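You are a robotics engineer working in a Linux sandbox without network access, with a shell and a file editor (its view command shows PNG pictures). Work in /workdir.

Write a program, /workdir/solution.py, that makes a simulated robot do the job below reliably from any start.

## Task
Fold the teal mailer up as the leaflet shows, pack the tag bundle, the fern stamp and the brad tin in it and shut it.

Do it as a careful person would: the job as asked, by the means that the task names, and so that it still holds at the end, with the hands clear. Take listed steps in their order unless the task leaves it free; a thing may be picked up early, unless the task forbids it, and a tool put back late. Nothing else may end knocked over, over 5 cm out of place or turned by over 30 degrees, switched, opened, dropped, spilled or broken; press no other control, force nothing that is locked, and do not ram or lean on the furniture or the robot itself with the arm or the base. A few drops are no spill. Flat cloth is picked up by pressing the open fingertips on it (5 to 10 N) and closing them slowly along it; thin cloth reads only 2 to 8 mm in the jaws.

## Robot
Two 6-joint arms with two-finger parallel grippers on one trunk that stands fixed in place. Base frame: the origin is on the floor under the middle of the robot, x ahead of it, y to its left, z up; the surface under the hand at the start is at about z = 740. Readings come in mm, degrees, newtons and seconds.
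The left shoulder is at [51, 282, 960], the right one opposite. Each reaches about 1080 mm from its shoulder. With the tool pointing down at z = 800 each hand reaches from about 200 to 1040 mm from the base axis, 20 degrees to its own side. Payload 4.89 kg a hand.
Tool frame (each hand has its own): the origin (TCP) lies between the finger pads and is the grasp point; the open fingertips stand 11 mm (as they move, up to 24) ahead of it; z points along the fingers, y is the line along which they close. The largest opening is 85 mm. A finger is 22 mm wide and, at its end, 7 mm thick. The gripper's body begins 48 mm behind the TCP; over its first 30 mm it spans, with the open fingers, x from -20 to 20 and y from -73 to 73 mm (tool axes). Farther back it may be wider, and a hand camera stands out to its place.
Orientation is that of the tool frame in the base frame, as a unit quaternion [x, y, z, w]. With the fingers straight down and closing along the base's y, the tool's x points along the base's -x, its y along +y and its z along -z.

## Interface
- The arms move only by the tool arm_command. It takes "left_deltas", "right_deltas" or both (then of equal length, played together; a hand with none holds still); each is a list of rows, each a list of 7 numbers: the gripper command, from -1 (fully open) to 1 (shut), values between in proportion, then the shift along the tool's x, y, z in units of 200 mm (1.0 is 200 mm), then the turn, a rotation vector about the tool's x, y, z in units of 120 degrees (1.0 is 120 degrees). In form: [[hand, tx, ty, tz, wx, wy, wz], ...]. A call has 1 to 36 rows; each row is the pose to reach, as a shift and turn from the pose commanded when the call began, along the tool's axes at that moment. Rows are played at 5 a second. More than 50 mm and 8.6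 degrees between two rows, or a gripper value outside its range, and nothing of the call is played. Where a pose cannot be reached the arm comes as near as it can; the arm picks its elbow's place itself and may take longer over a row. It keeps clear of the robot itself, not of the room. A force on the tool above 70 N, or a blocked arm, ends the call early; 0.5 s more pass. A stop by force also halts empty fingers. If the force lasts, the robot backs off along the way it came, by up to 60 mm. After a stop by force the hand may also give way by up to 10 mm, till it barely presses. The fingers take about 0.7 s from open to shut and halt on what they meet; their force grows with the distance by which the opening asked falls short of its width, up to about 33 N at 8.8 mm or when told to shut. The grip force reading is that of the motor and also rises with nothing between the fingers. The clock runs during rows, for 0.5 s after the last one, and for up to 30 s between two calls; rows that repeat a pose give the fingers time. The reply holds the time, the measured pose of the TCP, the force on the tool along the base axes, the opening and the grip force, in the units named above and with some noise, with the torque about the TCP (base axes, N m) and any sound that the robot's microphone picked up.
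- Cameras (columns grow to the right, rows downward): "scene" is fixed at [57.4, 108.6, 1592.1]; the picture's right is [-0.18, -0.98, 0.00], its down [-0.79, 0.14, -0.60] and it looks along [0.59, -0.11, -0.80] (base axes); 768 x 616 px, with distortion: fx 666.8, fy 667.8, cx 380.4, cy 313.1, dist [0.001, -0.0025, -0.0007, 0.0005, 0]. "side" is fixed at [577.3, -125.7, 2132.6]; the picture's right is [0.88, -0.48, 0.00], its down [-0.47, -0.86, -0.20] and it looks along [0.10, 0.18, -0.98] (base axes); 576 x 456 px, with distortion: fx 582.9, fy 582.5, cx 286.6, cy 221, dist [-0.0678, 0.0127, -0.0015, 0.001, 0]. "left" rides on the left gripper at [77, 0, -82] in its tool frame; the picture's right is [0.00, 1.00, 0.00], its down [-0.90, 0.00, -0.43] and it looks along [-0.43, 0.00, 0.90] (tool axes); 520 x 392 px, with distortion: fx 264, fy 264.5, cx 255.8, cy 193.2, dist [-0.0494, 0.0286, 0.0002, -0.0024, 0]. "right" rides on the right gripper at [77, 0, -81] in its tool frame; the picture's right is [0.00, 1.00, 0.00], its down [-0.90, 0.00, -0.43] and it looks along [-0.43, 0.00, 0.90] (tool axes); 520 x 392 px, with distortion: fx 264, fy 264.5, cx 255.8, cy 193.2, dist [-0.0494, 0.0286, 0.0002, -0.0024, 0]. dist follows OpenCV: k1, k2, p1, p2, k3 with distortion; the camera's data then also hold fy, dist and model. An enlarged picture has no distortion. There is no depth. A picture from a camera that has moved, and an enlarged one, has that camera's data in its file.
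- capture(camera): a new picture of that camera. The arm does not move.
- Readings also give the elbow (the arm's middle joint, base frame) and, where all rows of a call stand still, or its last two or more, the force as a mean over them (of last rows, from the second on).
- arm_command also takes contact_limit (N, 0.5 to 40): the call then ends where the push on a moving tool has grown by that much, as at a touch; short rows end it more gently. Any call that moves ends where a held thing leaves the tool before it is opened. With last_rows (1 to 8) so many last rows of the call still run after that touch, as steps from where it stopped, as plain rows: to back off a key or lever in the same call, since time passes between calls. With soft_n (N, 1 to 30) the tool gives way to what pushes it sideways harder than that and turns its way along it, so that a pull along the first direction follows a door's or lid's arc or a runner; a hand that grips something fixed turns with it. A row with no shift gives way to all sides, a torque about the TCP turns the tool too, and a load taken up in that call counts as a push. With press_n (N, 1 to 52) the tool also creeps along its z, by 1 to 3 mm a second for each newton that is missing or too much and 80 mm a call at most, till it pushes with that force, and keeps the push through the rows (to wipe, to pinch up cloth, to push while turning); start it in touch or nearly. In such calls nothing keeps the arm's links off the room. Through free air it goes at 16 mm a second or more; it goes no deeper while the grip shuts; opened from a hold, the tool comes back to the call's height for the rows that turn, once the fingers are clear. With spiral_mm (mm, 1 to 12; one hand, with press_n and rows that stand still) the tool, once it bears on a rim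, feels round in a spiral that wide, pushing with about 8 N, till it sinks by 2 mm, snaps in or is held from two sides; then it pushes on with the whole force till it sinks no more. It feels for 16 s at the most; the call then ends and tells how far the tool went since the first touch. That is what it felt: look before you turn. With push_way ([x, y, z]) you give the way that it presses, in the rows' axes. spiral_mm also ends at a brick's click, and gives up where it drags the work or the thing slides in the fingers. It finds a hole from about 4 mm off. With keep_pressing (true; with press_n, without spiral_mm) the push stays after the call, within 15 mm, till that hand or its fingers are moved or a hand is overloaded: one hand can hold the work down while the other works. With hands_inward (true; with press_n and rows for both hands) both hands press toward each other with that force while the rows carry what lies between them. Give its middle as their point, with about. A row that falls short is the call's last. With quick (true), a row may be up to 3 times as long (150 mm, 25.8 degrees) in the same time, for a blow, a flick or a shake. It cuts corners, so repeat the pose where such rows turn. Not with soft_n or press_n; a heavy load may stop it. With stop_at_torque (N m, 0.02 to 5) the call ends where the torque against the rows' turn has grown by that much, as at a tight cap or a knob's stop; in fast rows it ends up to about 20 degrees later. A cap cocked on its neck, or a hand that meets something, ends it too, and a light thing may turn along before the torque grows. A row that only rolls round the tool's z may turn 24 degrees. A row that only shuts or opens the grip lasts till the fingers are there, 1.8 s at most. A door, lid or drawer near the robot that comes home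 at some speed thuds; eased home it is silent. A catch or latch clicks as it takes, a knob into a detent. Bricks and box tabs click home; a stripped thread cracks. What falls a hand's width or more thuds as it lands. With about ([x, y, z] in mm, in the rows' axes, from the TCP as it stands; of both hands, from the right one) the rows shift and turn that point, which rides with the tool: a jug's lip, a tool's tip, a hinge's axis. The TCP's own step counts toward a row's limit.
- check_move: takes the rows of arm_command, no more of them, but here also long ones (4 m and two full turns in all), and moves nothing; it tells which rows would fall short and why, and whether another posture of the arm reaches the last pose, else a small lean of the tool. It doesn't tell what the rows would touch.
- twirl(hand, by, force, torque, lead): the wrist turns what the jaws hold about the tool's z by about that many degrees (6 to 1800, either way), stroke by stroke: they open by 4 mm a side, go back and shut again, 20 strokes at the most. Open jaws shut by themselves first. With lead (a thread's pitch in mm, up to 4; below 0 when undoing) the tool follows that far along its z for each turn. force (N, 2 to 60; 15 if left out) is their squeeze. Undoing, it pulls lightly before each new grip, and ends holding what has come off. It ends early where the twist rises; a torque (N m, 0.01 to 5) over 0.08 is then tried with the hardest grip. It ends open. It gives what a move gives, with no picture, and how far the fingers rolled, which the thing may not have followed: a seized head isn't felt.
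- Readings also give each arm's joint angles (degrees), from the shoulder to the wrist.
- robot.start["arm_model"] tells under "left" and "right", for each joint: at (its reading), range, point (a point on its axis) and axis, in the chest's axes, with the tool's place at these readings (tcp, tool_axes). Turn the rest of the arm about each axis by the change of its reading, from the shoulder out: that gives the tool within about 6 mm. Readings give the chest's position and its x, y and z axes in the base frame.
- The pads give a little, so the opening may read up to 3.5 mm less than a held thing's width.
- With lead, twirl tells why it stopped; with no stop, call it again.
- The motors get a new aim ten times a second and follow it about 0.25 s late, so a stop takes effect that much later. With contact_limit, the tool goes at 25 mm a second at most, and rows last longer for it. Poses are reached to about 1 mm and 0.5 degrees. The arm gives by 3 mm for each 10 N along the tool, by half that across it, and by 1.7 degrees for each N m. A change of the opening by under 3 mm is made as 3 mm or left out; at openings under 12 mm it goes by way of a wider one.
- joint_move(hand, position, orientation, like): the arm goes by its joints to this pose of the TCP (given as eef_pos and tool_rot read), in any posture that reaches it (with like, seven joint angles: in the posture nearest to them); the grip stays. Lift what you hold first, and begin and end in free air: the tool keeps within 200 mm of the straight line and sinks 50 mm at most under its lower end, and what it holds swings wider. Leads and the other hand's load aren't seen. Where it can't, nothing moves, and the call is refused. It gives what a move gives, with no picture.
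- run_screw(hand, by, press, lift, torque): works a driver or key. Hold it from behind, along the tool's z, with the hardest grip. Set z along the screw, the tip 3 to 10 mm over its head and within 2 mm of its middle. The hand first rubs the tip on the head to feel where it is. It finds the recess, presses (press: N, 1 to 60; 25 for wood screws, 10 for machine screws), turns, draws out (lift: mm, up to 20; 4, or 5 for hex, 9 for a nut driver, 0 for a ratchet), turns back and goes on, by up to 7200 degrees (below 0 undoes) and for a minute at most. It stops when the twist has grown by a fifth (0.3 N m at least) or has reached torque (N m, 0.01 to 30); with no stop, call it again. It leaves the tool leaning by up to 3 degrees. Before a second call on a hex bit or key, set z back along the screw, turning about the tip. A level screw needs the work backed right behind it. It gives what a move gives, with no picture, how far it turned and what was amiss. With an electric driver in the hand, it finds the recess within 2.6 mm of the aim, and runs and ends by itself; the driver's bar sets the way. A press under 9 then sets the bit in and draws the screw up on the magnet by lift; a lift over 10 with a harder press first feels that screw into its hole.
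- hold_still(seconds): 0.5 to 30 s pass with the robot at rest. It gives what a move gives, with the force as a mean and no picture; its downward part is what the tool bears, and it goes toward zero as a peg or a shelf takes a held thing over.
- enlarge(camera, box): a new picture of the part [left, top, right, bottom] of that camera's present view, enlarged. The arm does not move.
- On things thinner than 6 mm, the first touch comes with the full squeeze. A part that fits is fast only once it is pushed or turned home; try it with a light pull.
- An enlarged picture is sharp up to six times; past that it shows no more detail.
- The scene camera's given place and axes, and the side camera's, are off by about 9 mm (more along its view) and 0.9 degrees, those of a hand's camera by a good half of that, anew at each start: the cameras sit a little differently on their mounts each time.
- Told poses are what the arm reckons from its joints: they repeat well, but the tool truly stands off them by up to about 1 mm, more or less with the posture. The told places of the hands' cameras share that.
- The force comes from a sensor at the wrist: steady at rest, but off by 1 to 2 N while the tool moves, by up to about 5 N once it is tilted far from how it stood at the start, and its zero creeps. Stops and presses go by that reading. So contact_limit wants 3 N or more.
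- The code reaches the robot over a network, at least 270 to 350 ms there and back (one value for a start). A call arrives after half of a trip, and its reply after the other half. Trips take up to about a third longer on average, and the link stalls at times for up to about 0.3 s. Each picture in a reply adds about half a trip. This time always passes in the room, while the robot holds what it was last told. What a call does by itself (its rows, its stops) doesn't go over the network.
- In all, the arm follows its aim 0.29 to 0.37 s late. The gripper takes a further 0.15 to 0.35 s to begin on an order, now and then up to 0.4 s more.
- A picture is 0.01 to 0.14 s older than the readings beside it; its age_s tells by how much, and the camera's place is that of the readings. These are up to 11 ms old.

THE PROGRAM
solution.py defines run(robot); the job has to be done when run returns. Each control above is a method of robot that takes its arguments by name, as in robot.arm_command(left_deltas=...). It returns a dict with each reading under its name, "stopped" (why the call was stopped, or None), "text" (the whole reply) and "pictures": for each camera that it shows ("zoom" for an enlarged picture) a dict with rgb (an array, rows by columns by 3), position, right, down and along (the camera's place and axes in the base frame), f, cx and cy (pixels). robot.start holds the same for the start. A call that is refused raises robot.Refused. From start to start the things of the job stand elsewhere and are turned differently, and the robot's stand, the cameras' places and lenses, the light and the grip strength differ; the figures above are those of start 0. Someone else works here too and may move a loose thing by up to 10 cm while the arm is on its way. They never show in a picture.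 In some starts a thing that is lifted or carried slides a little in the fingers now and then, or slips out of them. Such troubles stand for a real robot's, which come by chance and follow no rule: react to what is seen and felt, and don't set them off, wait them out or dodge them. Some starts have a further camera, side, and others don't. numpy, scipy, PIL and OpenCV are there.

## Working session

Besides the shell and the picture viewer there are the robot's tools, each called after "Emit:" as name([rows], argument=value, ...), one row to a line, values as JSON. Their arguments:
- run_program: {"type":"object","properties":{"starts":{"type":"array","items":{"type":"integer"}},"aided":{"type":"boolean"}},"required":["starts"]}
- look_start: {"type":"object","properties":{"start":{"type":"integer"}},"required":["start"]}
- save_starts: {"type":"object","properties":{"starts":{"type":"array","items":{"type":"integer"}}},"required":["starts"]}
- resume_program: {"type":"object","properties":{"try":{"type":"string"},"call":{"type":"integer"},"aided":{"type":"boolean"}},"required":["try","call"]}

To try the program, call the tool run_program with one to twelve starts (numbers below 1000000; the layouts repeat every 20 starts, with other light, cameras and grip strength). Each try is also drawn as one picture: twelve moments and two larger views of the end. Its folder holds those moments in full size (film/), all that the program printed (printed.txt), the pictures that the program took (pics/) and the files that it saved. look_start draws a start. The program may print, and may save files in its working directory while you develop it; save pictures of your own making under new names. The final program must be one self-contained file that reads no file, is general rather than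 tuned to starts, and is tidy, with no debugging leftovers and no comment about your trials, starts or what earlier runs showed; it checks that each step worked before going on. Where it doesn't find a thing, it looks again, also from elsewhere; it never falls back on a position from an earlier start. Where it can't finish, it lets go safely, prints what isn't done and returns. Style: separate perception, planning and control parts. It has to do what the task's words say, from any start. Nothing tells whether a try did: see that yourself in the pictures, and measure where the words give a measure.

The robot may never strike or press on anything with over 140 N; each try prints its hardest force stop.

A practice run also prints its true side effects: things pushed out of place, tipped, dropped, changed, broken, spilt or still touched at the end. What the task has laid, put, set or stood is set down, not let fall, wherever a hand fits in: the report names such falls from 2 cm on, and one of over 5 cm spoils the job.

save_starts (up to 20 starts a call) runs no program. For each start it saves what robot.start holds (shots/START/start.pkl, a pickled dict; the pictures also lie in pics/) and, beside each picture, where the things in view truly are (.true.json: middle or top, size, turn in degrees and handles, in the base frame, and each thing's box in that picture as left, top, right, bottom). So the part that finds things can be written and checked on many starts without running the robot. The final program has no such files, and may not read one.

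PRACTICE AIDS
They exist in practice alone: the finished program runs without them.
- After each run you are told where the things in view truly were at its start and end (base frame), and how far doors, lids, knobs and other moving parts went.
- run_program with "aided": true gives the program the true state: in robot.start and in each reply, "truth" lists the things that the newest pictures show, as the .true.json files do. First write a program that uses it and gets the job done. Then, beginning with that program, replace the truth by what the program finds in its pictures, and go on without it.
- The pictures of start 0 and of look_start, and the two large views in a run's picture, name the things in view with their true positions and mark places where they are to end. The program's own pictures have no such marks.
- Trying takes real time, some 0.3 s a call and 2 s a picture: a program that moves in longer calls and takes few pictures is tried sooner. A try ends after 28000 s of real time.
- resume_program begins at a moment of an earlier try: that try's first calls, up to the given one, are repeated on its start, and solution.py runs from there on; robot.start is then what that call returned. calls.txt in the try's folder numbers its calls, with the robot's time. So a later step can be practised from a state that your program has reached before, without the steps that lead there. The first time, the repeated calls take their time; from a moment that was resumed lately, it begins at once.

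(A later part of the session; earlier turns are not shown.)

```bash
cd /workdir; cat dev/parts/p2_perception.py
```

```text
# ======================================================================================
# Perception
# ======================================================================================

class View:
    """An undistorted picture, what is teal in it, and where the robot may hide something."""

    def __init__(self, camera, picture, robot_balls, mounts):
        self.camera = camera
        self.focal = np.array([picture["f"], picture.get("fy", picture["f"])], float)
        self.middle = np.array([picture["cx"], picture["cy"]], float)
        lens = np.array([[self.focal[0], 0, self.middle[0]], [0, self.focal[1], self.middle[1]], [0, 0, 1]])
        self.height, self.width = picture["rgb"].shape[:2]
        maps = cv2.initUndistortRectifyMap(lens, np.array(picture.get("dist", np.zeros(5)), float), None, lens,
                                           (self.width, self.height), cv2.CV_32FC1)
        self.rgb = cv2.remap(np.ascontiguousarray(picture["rgb"]), *maps, cv2.INTER_LINEAR,
                             borderMode=cv2.BORDER_REPLICATE).astype(np.float32)
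        self.told_position = np.array(picture["position"], float)
        self.told_axes = np.array([picture["right"], picture["down"], picture["along"]], float)
        self.mount(mounts.get(camera, np.zeros(6)))
        red, green, blue = cv2.split(cv2.GaussianBlur(self.rgb, (0, 0), 0.8))
        self.greenness = green - red
        self.teal = (green > 1.3 * red + 4) & (blue < 1.15 * green) & (blue > 0.65 * green)
        self.hidden = self.cover(robot_balls) & ~self.teal

    def mount(self, error):
        """Correct the camera's told place by a turn and a shift in its own frame."""
        self.axes = Rotation.from_rotvec(np.radians(error[:3])).as_matrix() @ self.told_axes
        self.position = self.told_position + error[3:] @ self.told_axes

    def project(self, points):
        seen = (points - self.position) @ self.axes.T
        return seen[..., :2] / np.maximum(seen[..., 2:], 5.0) * self.focal + self.middle

    def back_project(self, pixels, z):
        """The points at height z that pixels show."""
        flat = (np.asarray(pixels, float) - self.middle) / self.focal
        rays = np.concatenate([flat, np.ones_like(flat[..., :1])], -1) @ self.axes
        return self.position + rays * (z - self.position[2]) / np.minimum(rays[..., 2:], -1e-3)

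    def shows(self, pixels, border=0):
        return ((pixels >= border) & (pixels <= np.array([self.width, self.height]) - 1 - border)).all(-1)

    def sample(self, image, pixels, order=0):
        return ndimage.map_coordinates(image, [pixels[..., 1], pixels[..., 0]], order=order, mode="nearest")

    def fill(self, polygons):
        mask = np.zeros((self.height, self.width), np.uint8)
        for polygon in polygons:
            corners = np.clip(self.project(polygon), -2e4, 2e4) * 16
            cv2.fillConvexPoly(mask, cv2.convexHull(corners.astype(np.int32)), 1, shift=4)
        return mask > 0

    def cover(self, balls):
        """The part of the picture that balls cover, with a margin."""
        ring = np.array([heading(a)[:2] for a in range(0, 360, 30)])
        discs = []
        for *centre, radius in balls:
            sight = centre - self.position
            if sight @ self.axes[2] > 0.5 * radius and np.linalg.norm(sight) > 1.5 * radius:
                right = unit(np.cross(self.axes[1], sight))
                discs.append(centre + (1.15 * radius + 2) * ring @ np.array([right, np.cross(unit(sight), right)]))
        return self.fill(discs)

    def read(self, image, points, outside=0.0):
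        """The values of an image of this view where it shows a 2-D array of points."""
        pixels = self.project(points).astype(np.float32)
        return cv2.remap(image.astype(np.float32, copy=False), pixels[..., 0], pixels[..., 1], cv2.INTER_LINEAR,
                         borderValue=outside)

    def vote(self, mask):
        """+1 where a mask holds, -1 where it does not, 0 where the robot may be in the way."""
        return np.where(self.hidden, 0, np.where(mask, 1, -1)).astype(np.float32)


def level_grid(x, y, half_size, step):
    """Points on the table's plane in a square about (x, y)."""
    ticks = np.arange(-half_size, half_size + step / 2, step)
    return np.array([(x + dx, y + dy, TABLE_Z) for dx in ticks for dy in ticks])


def search(score, place, half_size, half_turn, steps):
    """The best place within a window and its score, on ever finer grids of (mm, degrees).

    score(origins, axes) rates a set of places that are turned alike.
    """
    for step, turn_step in steps:
        origins = level_grid(place.x, place.y, half_size, step)
        yaws = place.yaw + np.arange(-half_turn, half_turn + turn_step / 2, turn_step)
        scores = np.array([score(origins, turn(UP, yaw)) for yaw in yaws])
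        row, column = np.unravel_index(scores.argmax(), scores.shape)
        place = place.at(Place(*origins[column, :2], wrap(yaws[row])))
        half_size, half_turn = 1.5 * step, min(half_turn, turn_step)
    return place, scores.max()


def template_score(evidence):
    """A score for `search` from (view, image, points of the template, their weights)."""
    def score(origins, axes):
        return sum(view.read(image, origins[:, None] + points @ axes.T) @ weights
                   for view, image, points, weights in evidence)
    return score


# ---- the mailer ----------------------------------------------------------------------

def edge_samples(outline, spacing=6.0):
    """Points along an outline, and its direction there."""
    points, directions = [], []
    for a, b in zip(outline, np.roll(outline, -1, axis=0)):
        count = int(np.linalg.norm(b - a) / spacing)
        points += [a + (b - a) * (k + 0.5) / count for k in range(count)]
        directions += [unit(b - a)] * count
    return np.array(points), np.array(directions)


def area_samples(outline, spacing=22.0):
    low, high = outline.min(0), outline.max(0)
    counts = np.round((high - low)[:2] / spacing).astype(int)
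    points = [low + (high - low) * ((i + 0.5) / counts[0], (j + 0.5) / counts[1], 0)
              for i in range(counts[0]) for j in range(counts[1])]
    points = np.reshape(points, (-1, 3))
    return points[outside_by(points[:, :2], outline[:, :2]) < 0]


EDGE_SAMPLES = {name: edge_samples(outline) for name, outline in OUTLINES.items()}
AREA_SAMPLES = {name: area_samples(outline) for name, outline in OUTLINES.items()}


def near_faces(view, mailer):
    """For each panel the offset from its mid-plane to the face that the camera sees."""
    return {name: UP * CARD / 2 * np.sign(frame.local(view.position)[2]) for name, frame in mailer.panels.items()}


def silhouette(view, mailer):
    faces = near_faces(view, mailer)
    return view.fill(frame.point(OUTLINES[name] + faces[name]) for name, frame in mailer.panels.items())


def overlap(views, mailer):
    """How well the model's silhouette agrees with the teal around it: 1 if wholly, 0 if not at all."""
    both = either = 0
    for view in views:
        model = silhouette(view, mailer)
        around = cv2.dilate(model.view(np.uint8), np.ones((15, 15), np.uint8)) > 0
        both += (model & view.teal).sum()
        either += ((model | view.teal) & around & ~view.hidden).sum()
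    return both / max(either, 1)


def search_mailer(views, mailer, half_size, half_turn):
    """The place within a window at which most of the model falls on teal."""
    shape = mailer.local(np.vstack([frame.point(AREA_SAMPLES[name]) for name, frame in mailer.panels.items()]))
    shape = shape[::max(1, len(shape) // 120)]
    score = template_score([(view, view.vote(view.teal), shape, np.ones(len(shape))) for view in views])
    return search(score, mailer, half_size, half_turn, [(16, 6), (4, 1.5)])[0]


def likeliest(views, models):
    """The model with most teal, and least else, in its silhouette; where the pictures do not tell, the first or last."""
    votes = [view.vote(view.teal) for view in views]
    scores = [sum(vote[silhouette(view, model)].sum() for view, vote in zip(views, votes)) for model in models]
    scores[0] += 150
    scores[-1] += 100
    return models[np.argmax(scores)]


def match_edges(view, mailer, reach):
    """Pair points on the model's silhouette with the nearest teal boundary within `reach` pixels."""
    faces = near_faces(view, mailer)
    mask = silhouette(view, mailer)
    offsets = np.arange(-reach - 3.0, reach + 3.1, 0.5)
    matches = []
    for name, frame in mailer.panels.items():
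        local, directions = EDGE_SAMPLES[name]
        local = local + faces[name]
        pixels = view.project(frame.point(local))
        tangents = view.project(frame.point(local + directions)) - pixels
        normals = tangents[:, ::-1] * (1, -1) / np.maximum(np.linalg.norm(tangents, axis=1), 1e-6)[:, None]
        ahead, behind = (np.array([view.sample(mask, pixels + s * k * normals) for k in (2, 3, 5)]) for s in SIDES[::-1])
        normals = np.where(ahead[0, :, None], -normals, normals)
        on_rim = (ahead[:2].all(0) & ~behind.any(0)) | (behind[:2].all(0) & ~ahead.any(0))
        lines = pixels[:, None] + offsets[:, None] * normals[:, None]
        profile = view.sample(view.greenness, lines, order=1)
        teal = view.sample(view.teal, lines)
        drop = (profile[:, :-12] - profile[:, 12:]) * (teal[:, :-12] & ~teal[:, 12:])
        slope = (profile[:, 4:-8] - profile[:, 8:-4]) * (drop > 10) * np.exp(-(offsets[6:-6] / (2 * reach)) ** 2)
        window = slope.argmax(1)[:, None] + np.arange(13)
        step = np.take_along_axis(profile, window, 1)
        share = np.clip((step - step[:, -1:]) / np.maximum(step[:, :1] - step[:, -1:], 1), 0, 1)
        found = offsets[window[:, 0]] + 0.5 * (share.sum(1) - 0.5)
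        unseen = np.take_along_axis(view.sample(view.hidden, lines), window, 1).any(1)
        good = on_rim & (slope.max(1) > 3) & ~unseen & view.shows(pixels + found[:, None] * normals, 4)
        if good.any():
            matches.append((name, local[good], normals[good], dot(pixels, normals)[good] + found[good]))
    return matches


def fit_mailer(views, mailer, unsure=(), mounts=None, cameras=(), reaches=(10, 5, 3)):
    """Fit the model's silhouette to the pictures by its place, its loose hinges and the mounts of some cameras.

    The hinges named as `unsure` give more readily than the others.
    """
    hinges = mailer.loose_hinges()
    mount_spread = np.array([0.6, 0.6, 0.6, 6.0, 6.0, 6.0])
    first = 3 + len(hinges)
    values = np.concatenate([[mailer.x, mailer.y, mailer.yaw], [mailer.angle(name) for name in hinges],
                             *(mounts.get(camera, np.zeros(6)) for camera in cameras)])
    prior = np.concatenate([values[:first], np.zeros(6 * len(cameras))])
    spread = np.concatenate([[20.0, 20.0, 10.0], [2.5 if name in unsure else 1.0 for name in hinges],
                             np.tile(mount_spread, len(cameras))])

    def model(values):
        for camera, error in zip(cameras, values[first:].reshape(-1, 6)):
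            mounts[camera] = error.copy()
        for view in views:
            if view.camera in cameras:
                view.mount(mounts[view.camera])
        return Mailer(*values[:3], {**mailer.angles, **dict(zip(hinges, values[3:first]))})

    def misfit(values, matches, scale):
        frames = model(values).panels
        errors = [dot(view.project(frames[name].point(local)), normals) - found
                  for view, found_here in zip(views, matches) for name, local, normals, found in found_here]
        tamed = [np.sign(error) * scale * np.sqrt(np.log1p((error / scale) ** 2)) for error in errors]
        return np.concatenate(tamed + [(values - prior) / spread])

    for reach in reaches:
        mailer = model(values)
        matches = [match_edges(view, mailer, reach) for view in views]
        values = least_squares(misfit, values, args=(matches, reach / 4), x_scale=spread, max_nfev=10).x
    return model(values)


# ---- the room and the items ----------------------------------------------------------

def find_table(views, near, half_size, half_turn):
    """The table's top, which is bluer than the floor, the wall and the bench around it."""
    rim, directions = edge_samples(np.column_stack([TABLE_OUTLINE, np.zeros(4)]), 45)
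    blues = [np.where(view.hidden | view.teal, np.nan, np.log(view.rgb[..., 2] + 10)) for view in views]

    def contrast(gap):
        def score(origins, axes):
            inner, outer = (origins[:, None] + (rim + s * gap * np.cross(UP, directions)) @ axes.T for s in (1, -1))
            steps = [view.read(blue, inner, np.nan) - view.read(blue, outer, np.nan) for view, blue in zip(views, blues)]
            return np.nansum(np.clip(steps, -0.1, 0.4), axis=(0, 2))
        return score

    table = search(contrast(14), near, half_size, half_turn, [(16, 2)])[0]
    table = search(contrast(4), table, 24, 2, [(4, 0.5)])[0]
    return table if table.local(np.zeros(3))[1] < 0 else table.place(0, 0, 180)


def find_leaflet(views, table):
    """The middle of the leaflet's foot, from its three rows of three green drawings on bare paper."""
    drawn = [(a + da, b + db) for a in (-135, 0, 135) for b in (54, 138, 222) for da in (-18, 18) for db in (-12, 12)]
    bare = [(a, b) for a in (-198, -70, 70, 198) for b in (30, 75, 120, 160, 250)]
    bare += [(a, b) for a in (-160, -110, -25, 25, 110, 160) for b in (4, 285)]
    points = np.array([(a, b * cos(LEAFLET_SLOPE), b * sin(LEAFLET_SLOPE)) for a, b in drawn + bare])
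    weights = np.array([1.0] * len(drawn) + [-1.0] * len(bare))
    score = template_score([(view, view.vote(view.greenness > 0), points, weights) for view in views])
    return search(score, table, 350, 40, [(12, 4), (3, 1)])[0]


def colour_masks(view, table):
    """Where a view shows the colours of the items' tops, with the table's colour taken as white.

    Only brightness tells a top from the sides under it, so there is one set of masks for each depth of shade.
    """
    ground = level_grid(table.x, table.y, 500, 10)
    pixels = view.project(ground[outside_by(table.local(ground)[:, :2], TABLE_OUTLINE) < -10])
    pixels = pixels[view.shows(pixels) & ~view.sample(view.hidden | view.teal, pixels)].astype(int)
    colours = view.rgb[pixels[:, 1], pixels[:, 0]] if len(pixels) > 20 else np.full((1, 3), np.inf)
    white = np.median(colours[colours[:, 2] >= np.median(colours[:, 2])], axis=0)
    red, green, blue = cv2.split(cv2.GaussianBlur(view.rgb / white.astype(np.float32), (0, 0), 0.7))
    hues = {"buff": ((blue < 0.87 * green) & (red > 0.95 * green) & (red < 1.33 * green), 0.5),
            "pink": ((red > 1.33 * green) & (blue > 0.85 * green) & (blue < 1.25 * green), 0.33),
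            "purple": ((blue > 1.22 * green) & (red > 1.1 * green), 0.2)}
    return [{colour: (hue & (green > light * least)).astype(np.float32) for colour, (hue, least) in hues.items()}
            for light in (1.0, 0.75, 0.55)]


def item_template(item, spacing, height):
    """For each patch its colour, points on and around it, and weights that sum to 1 over all patches."""
    patches = []
    for colour, outline in item.patches:
        low, high = np.min(outline, axis=0) - 6, np.max(outline, axis=0) + 6
        counts = np.round((high - low) / spacing).astype(int)
        points = low + (np.indices(counts).reshape(2, -1).T + 0.5) / counts * (high - low)
        patches.append((colour, np.column_stack([points, np.full(len(points), height + item.size[2])]),
                        np.clip(-outside_by(points, outline) * 2 / spacing, -1, 1)))
    total = sum(weights[weights > 0].sum() for _, _, weights in patches)
    return [(colour, points, weights / total) for colour, points, weights in patches]


def find_item(views, scene, name, near, half_size, height=0.0):
    """An item's place within a window, or None. `height` is that of what it lies on."""
    item = ITEMS[name]
    masks = [colour_masks(view, scene.table) for view in views]

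    def score(spacing, shades):
        template = item_template(item, spacing, height)
        matches = [[template_score([(view, mask[colour], points, weights) for colour, points, weights in template])
                    for mask in by_shade[shades]] for view, by_shade in zip(views, masks)]

        def allowed_match(origins, axes):
            allowed = scene.on_table(origins) > -10
            for other_name, place in scene.without(name).items.items():
                allowed &= outside_by(place.local(origins)[:, :2], ITEMS[other_name].outline) > 8
            scores = np.full(len(origins), -1.0)
            if allowed.any():
                scores[allowed] = sum(np.max([match(origins[allowed], axes) for match in by_shade], axis=0)
                                      for by_shade in matches)
            return scores
        return allowed_match

    half_turn = 0 if item.round else 180
    place = search(score(7, slice(1, 2) if half_size > 150 else slice(None)), near, half_size, half_turn, [(6, 15)])[0]
    guesses = [place, place.place(2 * item.mark, 0, 180)] if item.mark else [place]
    fine = score(2.5, slice(None))
    place, likeness = max((search(fine, guess, 6, half_turn / 15, [(2, 4), (0.5, 1)]) for guess in guesses),
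                          key=lambda found: found[1])
    find_item.last = likeness
    return place if likeness > 0.45 else None
```

```bash
cd /workdir; cat dev/parts/p3_planning.py
```

```text
# ======================================================================================
# Planning
# ======================================================================================

# ---- grips: the ways to put a hand to the work ---------------------------------------

@dataclass(frozen=True, eq=False)
class Grip:
    """key_poses() samples a grip's path, from where the hand waits before it begins."""
    mailer: Mailer
    flip: int
    clear_of_card = slice(0, 1)  # which of the arm's balls have to keep off upright card

    def footing(self):
        """The points that need the table under them."""
        return [self.mailer.origin]


@dataclass(frozen=True, eq=False)
class Lookout(Grip):
    """The hand points at the mailer from above."""
    azimuth: float
    roll: float
    distance: float = 300.0
    clear_of_card = slice(None)

    def key_poses(self):
        corners = self.mailer.local(self.mailer.corners())
        middle = (corners.min(0) + corners.max(0)) * (0.5, 0.35, 0.35)
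        back = leaning(heading(self.azimuth), 27)
        return [tool_at(self.mailer, middle + self.distance * back, back, heading(self.azimuth + self.roll), OPEN,
                        self.flip)]


@dataclass(frozen=True, eq=False)
class Press(Grip):
    """Two spread fingertips hold flat card down on the table."""
    spot: tuple
    azimuth: float
    lean: float
    force = 28
    clear_of_card = slice(None)

    def pose(self, lift):
        return tool_at(self.mailer, (*self.spot, CARD + 11 * sin(self.lean) + lift),
                       leaning(heading(self.azimuth), self.lean), heading(self.azimuth + 90), 60, self.flip)

    def key_poses(self):
        return [self.pose(90), self.pose(45), self.pose(0)]


@dataclass(frozen=True, eq=False)
class RimPress(Grip):
    """Two fingertips hold the tray down by the top of a side wall."""
    side: int
    force = 25

    def pose(self, lift):
        return tool_at(self.mailer, (self.side * 92, -22, 69 + lift), leaning(self.side * U, 25), V, 36, self.flip)

    def key_poses(self):
        return [self.pose(50).moved(self.mailer.vector(self.side * 50 * U)), self.pose(0)]


@dataclass(frozen=True, eq=False)
class Pinch(Grip):
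    """The fingers take upright card from above."""
    tips: tuple
    across: np.ndarray

    def pose(self, opening, lift=0):
        return tool_at(self.mailer, self.tips + lift * UP, UP, self.across, 0, self.flip).opened(opening)

    def key_poses(self):
        return [self.pose(32, 90), self.pose(32)]


@dataclass(frozen=True, eq=False)
class Slide(Pinch):
    """A pinch that takes the mailer through some places."""
    places: list

    def along(self, opening):
        return [replace(self, mailer=self.mailer.at(place)).pose(opening) for place in self.places]

    def key_poses(self):
        return [self.pose(32, 90), *self.along(32)[::2]]


@dataclass(frozen=True, eq=False)
class FlapGrip(Grip):
    """A fingertip at the free edge of a flap that lies flat; the hand stands over the card."""
    hinge: np.ndarray
    outward: np.ndarray
    length: float
    most: float

    def pose(self, out, height, lean=3.5, opening=OPEN):
        return tool_at(self.mailer, self.hinge + out * self.outward + height * UP, leaning(self.outward, lean),
                       self.outward, opening, self.flip, finger=1)

    def scoop(self, out, height):
        return self.pose(out, max(height, 4.5), 25, 30)

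    def push(self, angle):
        """The fingertip behind the flap, which stands at `angle`."""
        along, behind = np.array([cos(angle), sin(angle)]), 1.5 * np.array([sin(angle), 1 - cos(angle)])
        inset = along if angle >= 65 else np.array([sin(25), cos(25)])
        return self.scoop(*(self.length * along + behind - 12 * inset))

    def key_poses(self):
        return [self.pose(self.length + 6, 100), self.pose(self.length + 6, 0), self.scoop(self.length + 12, 6),
                *(self.push(angle) for angle in np.linspace(45, self.most, 4))]

    def footing(self):
        reach = self.hinge + (self.length + 13) * self.outward
        return self.mailer.point([reach + s * 11 * np.cross(UP, self.outward) for s in SIDES])


@dataclass(frozen=True, eq=False)
class SideGrip(FlapGrip):
    """The path that lifts a side flap and rolls it over the ears into the tray.

    Of the two creases at the wall's top, the one that gives first takes most of the fold, and the tab reaches its
    slot only if that is the outer one. So the finger stands the flap up straight and then wipes low across it.
    """
    # the inner finger's distance from the tray's middle and its height, the opening, and the hand's outward lean
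    READY = (235, 110, 50, 30)
    STANDING = ((218, 66, 50, 30), (187, 83, 50, 30), (168, 99, 50, 30), (147, 108, 50, 30), (117, 96, 50, 30))
    WIPING = ((96, 81, 50, 30), (86, 80, 50, 27), (76, 79, 50, 20), (66, 77, 50, 10), (54, 70, 50, 0),
              (45, 54, 50, 0), (47, 44, 46, 0), (55, 30, 38, 0), (62, 16, 31, 0), (66, 16, 26, 0))

    @classmethod
    def on(cls, mailer, side):
        return cls(mailer, -side, np.array([side * 158.6, -5, 0]), side * U, 68.8, 80)

    @property
    def side(self):
        return int(self.outward[0])

    def push(self, angle):
        """The fingertip behind the inner wall while the outer wall stands at `angle`."""
        def way(degrees):
            return np.array([cos(degrees), sin(degrees)])
        slope = 1.5 * angle
        edge = (np.array([SIDE_HINGE - abs(self.hinge[0]), 1.5]) + WALL * way(angle) + WALL_TOP * way(1.25 * angle)
                + INNER_WALL * way(slope) + 1.5 * way(slope - 90))
        return self.scoop(*(edge - 14 * way(max(slope, 65))))

    def over(self, out, height, opening, lean=0, v=-10):
        """The hand with the pad of its inner finger `out` from the tray's middle."""
        return tool_at(self.mailer, (self.side * out, v, height), leaning(self.outward, lean), -U, opening,
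                       finger=self.side)

    def key_poses(self):
        return super().key_poses() + [self.over(*row) for row in (self.STANDING[0], *self.WIPING[::3])]


@dataclass(frozen=True, eq=False)
class BackEarGrip(Grip):
    """The fingers hold a creased back ear and lever the back wall up with it, stroke by stroke."""
    side: int
    # the hand's lean from the wall's normal, the fingertips along and out from the wall, the wall's angle at the
    # stroke's end, and the angle that it springs back to
    STROKES = ((25, 28, 12, 53, 21), (46, 16, 18, 75, 32), (60, 7, 27, 87, None))

    def pose(self, stroke, angle, opening):
        lean, along, out = self.STROKES[stroke][:3]
        wall = self.mailer.folded({"back": angle}).panels["back"]
        return tool_at(wall, (self.side * EAR_HINGE, HALF_DEPTH + along, out), leaning(V, lean), -U, 0).opened(opening)

    def key_poses(self):
        return [self.pose(0, 0, 35).drawn_back(80), self.pose(0, 0, 35), self.pose(0, 53, 0), self.pose(1, 21, 35),
                self.pose(2, 32, 35), self.pose(2, 87, 0), self.pose(2, 87, 25).drawn_back(90)]


@dataclass(frozen=True, eq=False)
class Fork(Grip):
    """The fingers straddle a flap that is clear of the table, and turn with it."""
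    name: object
    tips: tuple
    back: np.ndarray
    most: float
    rest: float
    sidestep: float = 0.0

    def pose(self, angle, opening, clear=0.0):
        """With `clear` from 0 to 1 the fingers draw off the flap."""
        shift = clear * (65 * self.back + self.sidestep * np.append(PANELS[self.name].outward, 0))
        flap = self.mailer.folded({self.name: angle}).panels[self.name]
        return tool_at(flap, self.tips + shift, self.back, UP, 6, self.flip).opened(opening)

    def key_poses(self):
        now = self.mailer.angle(self.name)
        return [self.pose(now, 38, 1), *(self.pose(angle, 6) for angle in np.linspace(now, self.most, 4)),
                self.pose(self.rest, 30, 1)]


@dataclass(frozen=True, eq=False)
class WingSqueeze(Grip):
    """From the side, the fingers close round a half folded wing and the lid and fold it flat."""
    side: int
    PATH = ((165, 30, 8), (120, 30, 6), (85, 32, 5), (62, 34, 4), (56, 22, 3), (52, 12, 2), (50, 0, 0))

    def pose(self, out, before, behind):
        """The fingers' pads stand `before` and `behind` the lid."""
        return tool_at(self.mailer.panels["lid"], (self.side * out, 170.5, (before - behind) / 2),
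                       V + self.side * U, UP, before + behind, self.flip)

    def key_poses(self):
        return [self.pose(*self.PATH[k]) for k in (0, 3, -1)]


@dataclass(frozen=True, eq=False)
class LidGrip(Grip):
    """One finger bends the tuck flap in and the other brings the lid down, till the flap is in the tray."""
    along: float
    # the lid's angle and the tuck flap's
    TUCKING = ((4, 35), (20, 48), (28, 62), (35, 75), (38, 90), (42, 105), (47, 115), (54, 116), (61, 115), (67, 112))
    # the lid's angle, the finger's distance from the lid's end, the hand's lean and its opening
    SHUTTING = ((68, 45, 15, 58), (69, 45, 10, 72), (70, 45, 5, 85), (74, 40, 0, 85), (80, 35, 0, 85),
                (85, 30, 0, 85), (89, 25, 0, 85), (92, 25, 0, 85), (94, 25, 0, 85))

    def on_lid(self, lid, from_end):
        return LID_HINGE + self.along * U + (LID - from_end) * leaning(-V, lid) + 1.5 * leaning(-V, lid - 90)

    def tucking(self, lid, tuck, lift=0):
        facing = lid + tuck - 90
        end = LID_HINGE + self.along * U + LID * leaning(-V, lid)
        front = end + (37 - max(0, lid - 45) / 4) * leaning(-V, lid + tuck) + 1.5 * leaning(-V, facing)
        span = self.on_lid(lid, 45) - front
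        lean, opening = np.degrees(np.arctan2(span[2], span[1])), np.linalg.norm(span)
        if lean < 0:
            from_end = (end[2] - front[2]) / cos(lid)
            lean, opening = 0, (self.on_lid(lid, from_end) - front)[1] if from_end > 5 else 70
        front = front + (lift + 7 * max(0, sin(lean - facing))) * leaning(-V, facing)
        return tool_at(self.mailer, front, leaning(-V, lean), leaning(-V, lean + 90), opening, self.flip, finger=1)

    def shutting(self, lid, from_end, lean, opening):
        return tool_at(self.mailer, self.on_lid(lid, from_end), leaning(-V, lean), leaning(-V, lean + 90), opening,
                       self.flip, finger=-1)

    def key_poses(self):
        return [self.tucking(*self.TUCKING[0], 10).moved(50 * UP), *(self.tucking(*row) for row in self.TUCKING[::3]),
                self.shutting(*self.SHUTTING[-1])]


@dataclass(frozen=True, eq=False)
class ItemGrip(Grip):
    """The hand takes an item leaning as it has to in the tray, where it fits only when closing along u."""
    name: str
    pick: Place
    clear_of_card = slice(-FINGER_BALLS)

    @property
    def width(self):
        item = ITEMS[self.name]
        return item.size[1] if item.spot[2] else item.size[0]

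    wide = property(lambda self: self.width + 18)
    loose = property(lambda self: self.width + 5)
    tight = property(lambda self: self.width - 12)

    def over(self, place, height, opening):
        lean = ITEMS[self.name].lean
        return tool_at(place, (0, 0, 3 + 11 * sin(lean) + height), leaning(-V, lean), -U, self.width).opened(opening)

    def taking(self, height, opening):
        return self.over(self.pick, height, opening)

    def putting(self, height, opening):
        return self.over(self.mailer.place(*ITEMS[self.name].spot[:2], 0), CARD + height, opening)

    def shoving(self, along, height):
        """The shut fingers in the tray, level with the item."""
        return tool_at(self.mailer, (along, ITEMS[self.name].spot[1], 9 + height), leaning(-V, 12), -U, 0)

    def key_poses(self):
        return [self.taking(90, self.wide), self.taking(0, self.wide),
                self.putting(90, self.width), self.putting(0, self.width)]


# ---- the steps of the job ------------------------------------------------------------

FLIPS = (1, -1)


def presses(mailer, side, us, vs, azimuths):
    """Ways to hold the blank down, given for work on its right side."""
    return [Press(mailer, flip, (side * u, v), 90 + side * (azimuth - 90), lean)
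            for v, u, azimuth, lean, flip in itertools.product(vs, us, azimuths, (20, 35), FLIPS)]


def rim_presses(mailer, side):
    return [RimPress(mailer, -side, side)]


def standbys(mailer):
    """Places for a hand that has nothing to hold."""
    return [Lookout(mailer, flip, azimuth, 90, distance) for distance in (380, 520)
            for azimuth in (180, 0, 150, 30, 210, -30) for flip in FLIPS]


FLAT, RAISED, SPRUNG, LOCKED = (0, 0, 0), (33, 4, 6), (50, 40, 68), (90, 90, 90)


def side_wall(side, shape=LOCKED):
    return {(part, side): angle for part, angle in zip(("outer", "top", "inner"), shape)}


@dataclass(frozen=True)
class Step:
    """`result` holds the angles that a step leaves; it is done when they are no more than `leeway` short.

    works(scene) lists grips for the working hand, holds(mailer) grips for the other one.
    """
    side: int
    leeway = 15

    def __str__(self):
        return self.words.format("left" if self.side < 0 else "right")

    def done(self, scene):
        return all(scene.mailer.angle(name) > angle - self.leeway for name, angle in self.result.items())

    def ready(self, scene):
        return True

    def outcomes(self):
        """The angles that the step may leave, the intended ones first."""
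        return [self.result] + [{name: short} for name, angle in self.result.items() for short in range(0, angle, 6)]

    def after(self, scene):
        return replace(scene, mailer=scene.mailer.folded(self.outcomes()[0]))

    def shapes(self, mailer):
        """The shapes of the mailer that the holding hand has to keep clear of."""
        return [mailer, mailer.folded(self.result)]


class FrontWall(Step):
    words, result = "fold the front wall up", {"front": 89}

    def outcomes(self):
        """Folding the wall far over bends its ears back."""
        return [{**self.result, **{("front ear", side): -20 for side in SIDES}}] + super().outcomes()[1:]

    def works(self, scene):
        return [FlapGrip(scene.mailer, flip, np.array([self.side * 45, -HALF_DEPTH, 0]), -V, WALL, 156) for flip in FLIPS]

    def holds(self, mailer):
        return presses(mailer, self.side, (-35, -50), (36,), (130, 110, 150, 90))

    def shapes(self, mailer):
        return [mailer.folded({"front": angle}) for angle in (88, 145)]


class FrontEar(Step):
    words = "fold the {} front ear in"
    result = property(lambda self: {("front ear", self.side): 87})

    def works(self, scene):
        return [Fork(scene.mailer, flip, ("front ear", self.side), (self.side * 121, -81.5, 0), -V, 150, 88)
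                for flip in FLIPS]

    def holds(self, mailer):
        return presses(mailer, self.side, (-30, -50), (30, 45), (150, 180, 120))


class BackEar(Step):
    words = "crease the {} back ear"
    result = property(lambda self: {("back ear", self.side): 89})

    def works(self, scene):
        return [FlapGrip(scene.mailer, flip, np.array([self.side * EAR_HINGE, 80, 0]), self.side * U, EAR, 168)
                for flip in FLIPS]

    def holds(self, mailer):
        return presses(mailer, self.side, (-30, -50), (60, 45), (180, 150, 210, 120))


class BackWall(Step):
    """The back wall springs back, so one hand keeps it up till the other has locked it with a side wall."""
    words = "raise the back wall and roll a side wall in"
    result = property(lambda self: {"back": 90, **side_wall(self.side)})

    def done(self, scene):
        return any(SideWall(side).done(scene) for side in SIDES)

    def outcomes(self):
        return [self.result] + [{"back": back, **side_wall(self.side, shape)}
                                for back in range(0, 90, 8) for shape in (FLAT, RAISED, SPRUNG)]

    def works(self, scene):
        return [BackEarGrip(scene.mailer, 1, -self.side)]

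    def holds(self, mailer):
        return [Press(mailer, flip, (self.side * 135, 0), 90 - 90 * self.side, lean) for lean in (20, 10) for flip in FLIPS]

    def shapes(self, mailer):
        return [mailer.folded({"back": angle}) for angle in (50, 88)]


class SideWall(Step):
    words = "roll the {} side wall in"
    result = property(lambda self: side_wall(self.side))

    def outcomes(self):
        return [side_wall(self.side, shape) for shape in (LOCKED, FLAT, RAISED, SPRUNG)]

    def works(self, scene):
        return [SideGrip.on(scene.mailer, self.side)]

    def holds(self, mailer):
        return [Pinch(mailer, 1, (-self.side * 84.7, -20, 22), -U)]


@dataclass(frozen=True)
class Pack(Step):
    name: str
    result = {}

    def __str__(self):
        return f"pack the {self.name}"

    def done(self, scene):
        return self.name in scene.packed

    def after(self, scene):
        return replace(scene.without(self.name), packed=scene.packed | {self.name})

    def works(self, scene):
        item, place = ITEMS[self.name], scene.items[self.name]
        return [ItemGrip(scene.mailer, 1, self.name, place.place(0, 0, angle - item.spot[2]))
                for angle in range(0, 360, 30 if item.round else 180)]

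    def holds(self, mailer):
        return standbys(mailer)


class LidStep(Step):
    def holds(self, mailer):
        return rim_presses(mailer, -self.side)


class Wing(LidStep):
    words = "bend the {} wing in"
    result = property(lambda self: {("wing", self.side): 52})

    def ready(self, scene):
        """A half bent wing would be in the way of the holding hand."""
        return not Wing(-self.side).done(scene) or WingCrease(-self.side).done(scene)

    def works(self, scene):
        return [Fork(scene.mailer, self.side, ("wing", self.side), (self.side * 117, 168.5, 0), V, 105, 54, 40)]


class WingCrease(LidStep):
    words, leeway = "crease the {} wing", 8
    result = property(lambda self: {("wing", self.side): 93})

    def ready(self, scene):
        return Wing(self.side).done(scene)

    def works(self, scene):
        return [WingSqueeze(scene.mailer, flip, self.side) for flip in FLIPS]


class Tuck(LidStep):
    words, result = "bend the tuck flap", {"tuck": 40}

    def works(self, scene):
        return [Fork(scene.mailer, flip, "tuck", (self.side * 20, 246.3, 0), heading(90 - self.side * slant), 90, 43)
                for slant in (0, 30) for flip in FLIPS]


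class Shut(LidStep):
    words, result, leeway = "shut the lid", {"lid": 91, "tuck": 88}, 5

    def outcomes(self):
        return [self.result] + [{"lid": lid, "tuck": tuck} for lid in range(0, 90, 5) for tuck in (35, 60, 88)]

    def works(self, scene):
        return [LidGrip(scene.mailer, flip, self.side * 15) for flip in FLIPS]


def on_both_sides(*kinds):
    return [kind(side) for kind in kinds for side in (1, -1)]


STAGES = [on_both_sides(FrontWall), on_both_sides(FrontEar, BackEar), on_both_sides(BackWall), on_both_sides(SideWall),
          *([Pack(1, name)] for name in ITEMS),
          on_both_sides(Wing, WingCrease), on_both_sides(Tuck), on_both_sides(Shut)]


def due_stages(scene):
    """The steps that are not done, by stages; within a stage any of them may come first."""
    stages = [[step for step in stage if step.ready(scene) and not step.done(scene)] for stage in STAGES]
    return [stage for stage in stages if stage]


# ---- choosing hands, grips, places and routes ----------------------------------------

AMPLE, GOOD, BARE = 30.0, 18.0, 3.0


@dataclass(frozen=True)
class Plan:
    """The working hand, the grips of both hands, and the least room (mm) that they leave."""
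    slack: float = -99.0
    hand: str = None
    work: Grip = None
    hold: Grip = None
    step: Step = None


def joint_slack(joints):
    """Roughly how many mm an arm may still move before it meets a limit or a singular posture."""
    stretch = (UPPER_ARM + FOREARM) * (1 - cos(joints[:, 2] / 2))
    return np.minimum(stretch, 3 * np.minimum(joints - JOINT_LOW, JOINT_HIGH - joints).min(1))


def room_slack(scene, balls):
    """For each set of an arm's balls, how far it is from the room; the fingers may touch the table."""
    body = balls[:, :-FINGER_BALLS]
    beside = np.maximum(-scene.on_table(body[..., :3]), 0) if scene.table else 0
    over_table = np.hypot(beside, np.maximum(body[..., 2] - TABLE_Z, 0)) - body[..., 3]
    return np.minimum(scene.clearance(balls).min(1), over_table.min(1))


def gaps_from(balls, others):
    """For each set of an arm's balls, how far it is from where the robot would stop it for the other arm."""
    flat, others = balls.reshape(-1, 4), others.reshape(-1, 4)
    radii, other_radii = (np.maximum(some[:, 3], 1.8 * some[:, 3] - 24) for some in (flat, others))
    gaps = cdist(flat[:, :3], others[:, :3]) - radii[:, None] - other_radii
    return gaps.reshape(len(balls), -1).min(1)


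def rate(scene, hand, grips, shapes, floor):
    """The grips with more slack than `floor`: the slack, the grip, and the balls that cover the arm on its path."""
    footings = [min(AMPLE, scene.on_table(grip.footing()).min()) for grip in grips]
    if max(footings) <= floor:
        return []
    paths = [grip.key_poses() for grip in grips]
    poses = [pose for path in paths for pose in path]
    joints = inverse_kinematics(hand, poses)
    reached = ~np.isnan(joints).any(1)
    joints = np.nan_to_num(joints)
    balls = body_balls(hand, joints, [pose.opening for pose in poses])
    slacks = np.min([np.where(reached, joint_slack(joints), -np.inf), room_slack(scene, balls),
                     *(20 + 3 * shape.clearance(balls[:, grips[0].clear_of_card]).min(1) for shape in shapes)], axis=0)
    spans = np.split(np.arange(len(poses)), np.cumsum([len(path) for path in paths])[:-1])
    return [(slack, grip, balls[rows]) for grip, footing, rows in zip(grips, footings, spans)
            if (slack := min(footing, slacks[rows].min())) > floor
            and np.abs(np.diff(joints[rows, 5])).max(initial=0) < 180]


def plan_pair(scene, works, holds, shapes, hands=HANDS, floor=-99.0, enough=AMPLE):
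    """The pair of grips with the most slack, if that is above `floor`; of near equals, the earliest."""
    best = Plan()
    for hand in hands:
        rated_works = rate(scene, hand, works, shapes, floor)
        rated_holds = rate(scene, other(hand), holds, shapes, floor) if rated_works else []
        for (hold_slack, hold, hold_balls), (work_slack, work, work_balls) in itertools.product(rated_holds, rated_works):
            if min(work_slack, hold_slack) > floor:
                slack = min(work_slack, hold_slack, gaps_from(work_balls, hold_balls).min())
                if slack > floor:
                    best, floor = Plan(slack, hand, work, hold), slack + 1
                if best.slack >= enough:
                    return best
    return best


def plan_step(scene, steps, floor=-99.0, enough=AMPLE):
    """The best plan for one of some steps."""
    best = Plan()
    for step in steps:
        mailer = scene.mailer
        plan = plan_pair(scene.without(step.name) if isinstance(step, Pack) else scene, step.works(scene),
                         step.holds(mailer), step.shapes(mailer), HANDS[::-step.side], max(floor, best.slack), enough)
        if isinstance(step, BackWall) and plan.work:
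            rolling = rate(scene, other(plan.hand), [SideGrip.on(mailer, step.side)], [], floor)
            plan = replace(plan, slack=min(plan.slack, rolling[0][0])) if rolling else Plan()
        if plan.slack > best.slack:
            best = replace(plan, step=step)
        if best.slack >= enough:
            break
    return best


def worth_of_place(scene):
    """How many steps can be done well, one after another, where the mailer lies; the last counts in part."""
    count = 0
    while stages := due_stages(scene):
        plan = plan_step(scene, stages[0], GOOD if count else 0.0, GOOD)
        if plan.slack < GOOD:
            return count + max(plan.slack, 0.0) / GOOD
        scene, count = plan.step.after(scene), count + 1
    return count


def card_slack(scene, places):
    """For each place, how far the card would be from the furniture and the loose items."""
    mailer = scene.mailer
    points = mailer.local(np.vstack([frame.point(np.vstack([AREA_SAMPLES[name], EDGE_SAMPLES[name][0][::3]]))
                                     for name, frame in mailer.panels.items()]))
    return np.array([scene.clearance(np.pad(place.point(points), ((0, 0), (0, 1)))).min() for place in places])


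def handles(mailer):
    """Where upright card can be pinched: the fingertips' place and the line that they close along."""
    ears = [((s * EAR_HINGE, 80, 18), U) for s in SIDES if mailer.angle(("back ear", s)) > 70 and mailer.angle("back") < 15]
    return ears + [((s * 35, -HALF_DEPTH, 38), V) for s in SIDES if mailer.angle("front") > 70]


def plan_slide(scene, goal):
    """A pinch by which one hand can slide the mailer to a place."""
    mailer = scene.mailer
    places = [Place(mailer.x + share * (goal.x - mailer.x), mailer.y + share * (goal.y - mailer.y),
                    mailer.yaw + share * wrap(goal.yaw - mailer.yaw)) for share in np.linspace(0, 1, 9)]
    gaps = card_slack(scene, places)
    if gaps.min() < min(gaps[0] - 2, 8):
        return Plan()
    slides = [Slide(mailer, flip, tips, across, places) for tips, across in handles(mailer) for flip in FLIPS]
    return plan_pair(scene, slides, standbys(mailer.at(places[4])), [mailer], floor=GOOD / 2)


def plan_better_place(scene, rng, tries=250):
    """A plan to slide the mailer to where more of the coming steps can be done well."""
    mailer, best, most = scene.mailer, Plan(), worth_of_place(scene) + 0.2
    places = [scene.table.place(*numbers) for numbers in rng.uniform((-300, -175, -50), (250, 150, 70), (12 * tries, 3))]
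    places = [place for place, gap in zip(places, card_slack(scene, places)) if gap > 12]
    for place in places[:tries]:
        worth = worth_of_place(replace(scene, mailer=mailer.at(place))) * (1 - mailer.distance(place) / 2000)
        if worth > most and (plan := plan_slide(scene, place)).work:
            best, most = plan, worth
    return best


def plan_next(scene, rng):
    """The next step where the mailer lies; failing that, a slide to a better place or a handle for that."""
    plan = plan_step(scene, due_stages(scene)[0])
    if plan.slack >= GOOD:
        return plan
    if not handles(scene.mailer):
        return max(plan, plan_step(scene, on_both_sides(BackEar)), key=lambda option: option.slack)
    slide = plan_better_place(scene, rng)
    return slide if slide.work else plan


def plan_lookouts(scene, roll=0, flips=FLIPS, distance=300):
    """Poses from which the two hands look at the mailer from its two sides."""
    left, right = ([Lookout(scene.mailer, flip * side, 90 - side * azimuth, roll, distance + farther)
                    for farther in (0, 120) for azimuth in (100, 130, 70, 160, 40, 190) for flip in flips]
                   for side in SIDES)
    plan = plan_pair(scene, left, right, [scene.mailer], ["left"], floor=BARE)
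    if not plan.work:
        return rest_poses()
    return {"left": plan.work.key_poses()[0], "right": plan.hold.key_poses()[0]}


def rest_poses(ahead=380, aside=380):
    return {hand: tool_at(Place(ahead, side * aside, 0), 350 * UP, UP, V, OPEN) for hand, side in zip(HANDS, (1, -1))}


def plan_route(scene, hand, start, goal, others, load, rng):
    """Poses that lead an arm from one pose to another, clear of the scene and of the other arm's balls; or None."""
    def slack(joints):
        balls = body_balls(hand, joints, [max(start.opening, goal.opening)] * len(joints), load)
        card = scene.mailer.clearance(balls).min(1) if scene.mailer else np.inf
        height = (balls[..., 2] - balls[..., 3]).min(1) - TABLE_Z - 20
        return np.minimum.reduce([np.minimum(room_slack(scene, balls), card), height, gaps_from(balls, others)])

    def between(a, b):
        return np.linspace(a, b, 2 + int(np.abs(b - a).max() / 2))

    ends = inverse_kinematics(hand, [start, goal])
    if np.isnan(ends).any():
        return None
    if gaps_from(body_balls(hand, ends[1:], [goal.opening]), others)[0] < 0:
        return None
    margins = np.minimum(slack(ends) - 2, 20)

    def free(joints):
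        from_ends = np.abs(joints[:, None] - ends).max(-1)
        return slack(joints) > np.minimum((margins + from_ends / 2).min(1), 20)

    nodes = np.linspace(*ends, 300) + rng.normal(0, 1, (300, 6)) * rng.uniform(3, 30, (300, 1)) * (1, 1, 1, 1, 0.5, 2)
    nodes = nodes[joint_slack(nodes) > 0]
    raised = inverse_kinematics(hand, [pose.moved(height * UP) for pose in (start, goal) for height in (50, 120)])
    nodes = np.vstack([raised[~np.isnan(raised).any(1)], nodes])
    nodes = np.vstack([ends, nodes[free(nodes)]])
    lengths = cdist(nodes * (2, 2, 1, 1, 1, 0.3), nodes * (2, 2, 1, 1, 1, 0.3)) + 5
    for _ in range(400):
        before = dijkstra(lengths, indices=0, return_predecessors=True)[1]
        if before[1] < 0:
            break
        chain = [1]
        while chain[0]:
            chain.insert(0, before[chain[0]])
        legs = [between(nodes[a], nodes[b]) for a, b in zip(chain, chain[1:])]
        blocked = [k for k, leg in enumerate(legs) if not free(leg).all()]
        if not blocked:
            positions, axes, _ = forward_kinematics(hand, np.vstack([leg[:-1:2] for leg in legs]))
            return [Pose(position, frame, goal.opening) for position, frame in zip(positions, axes)] + [goal]
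        for k in blocked:
            lengths[chain[k], chain[k + 1]] = lengths[chain[k + 1], chain[k]] = 0
    return None
```

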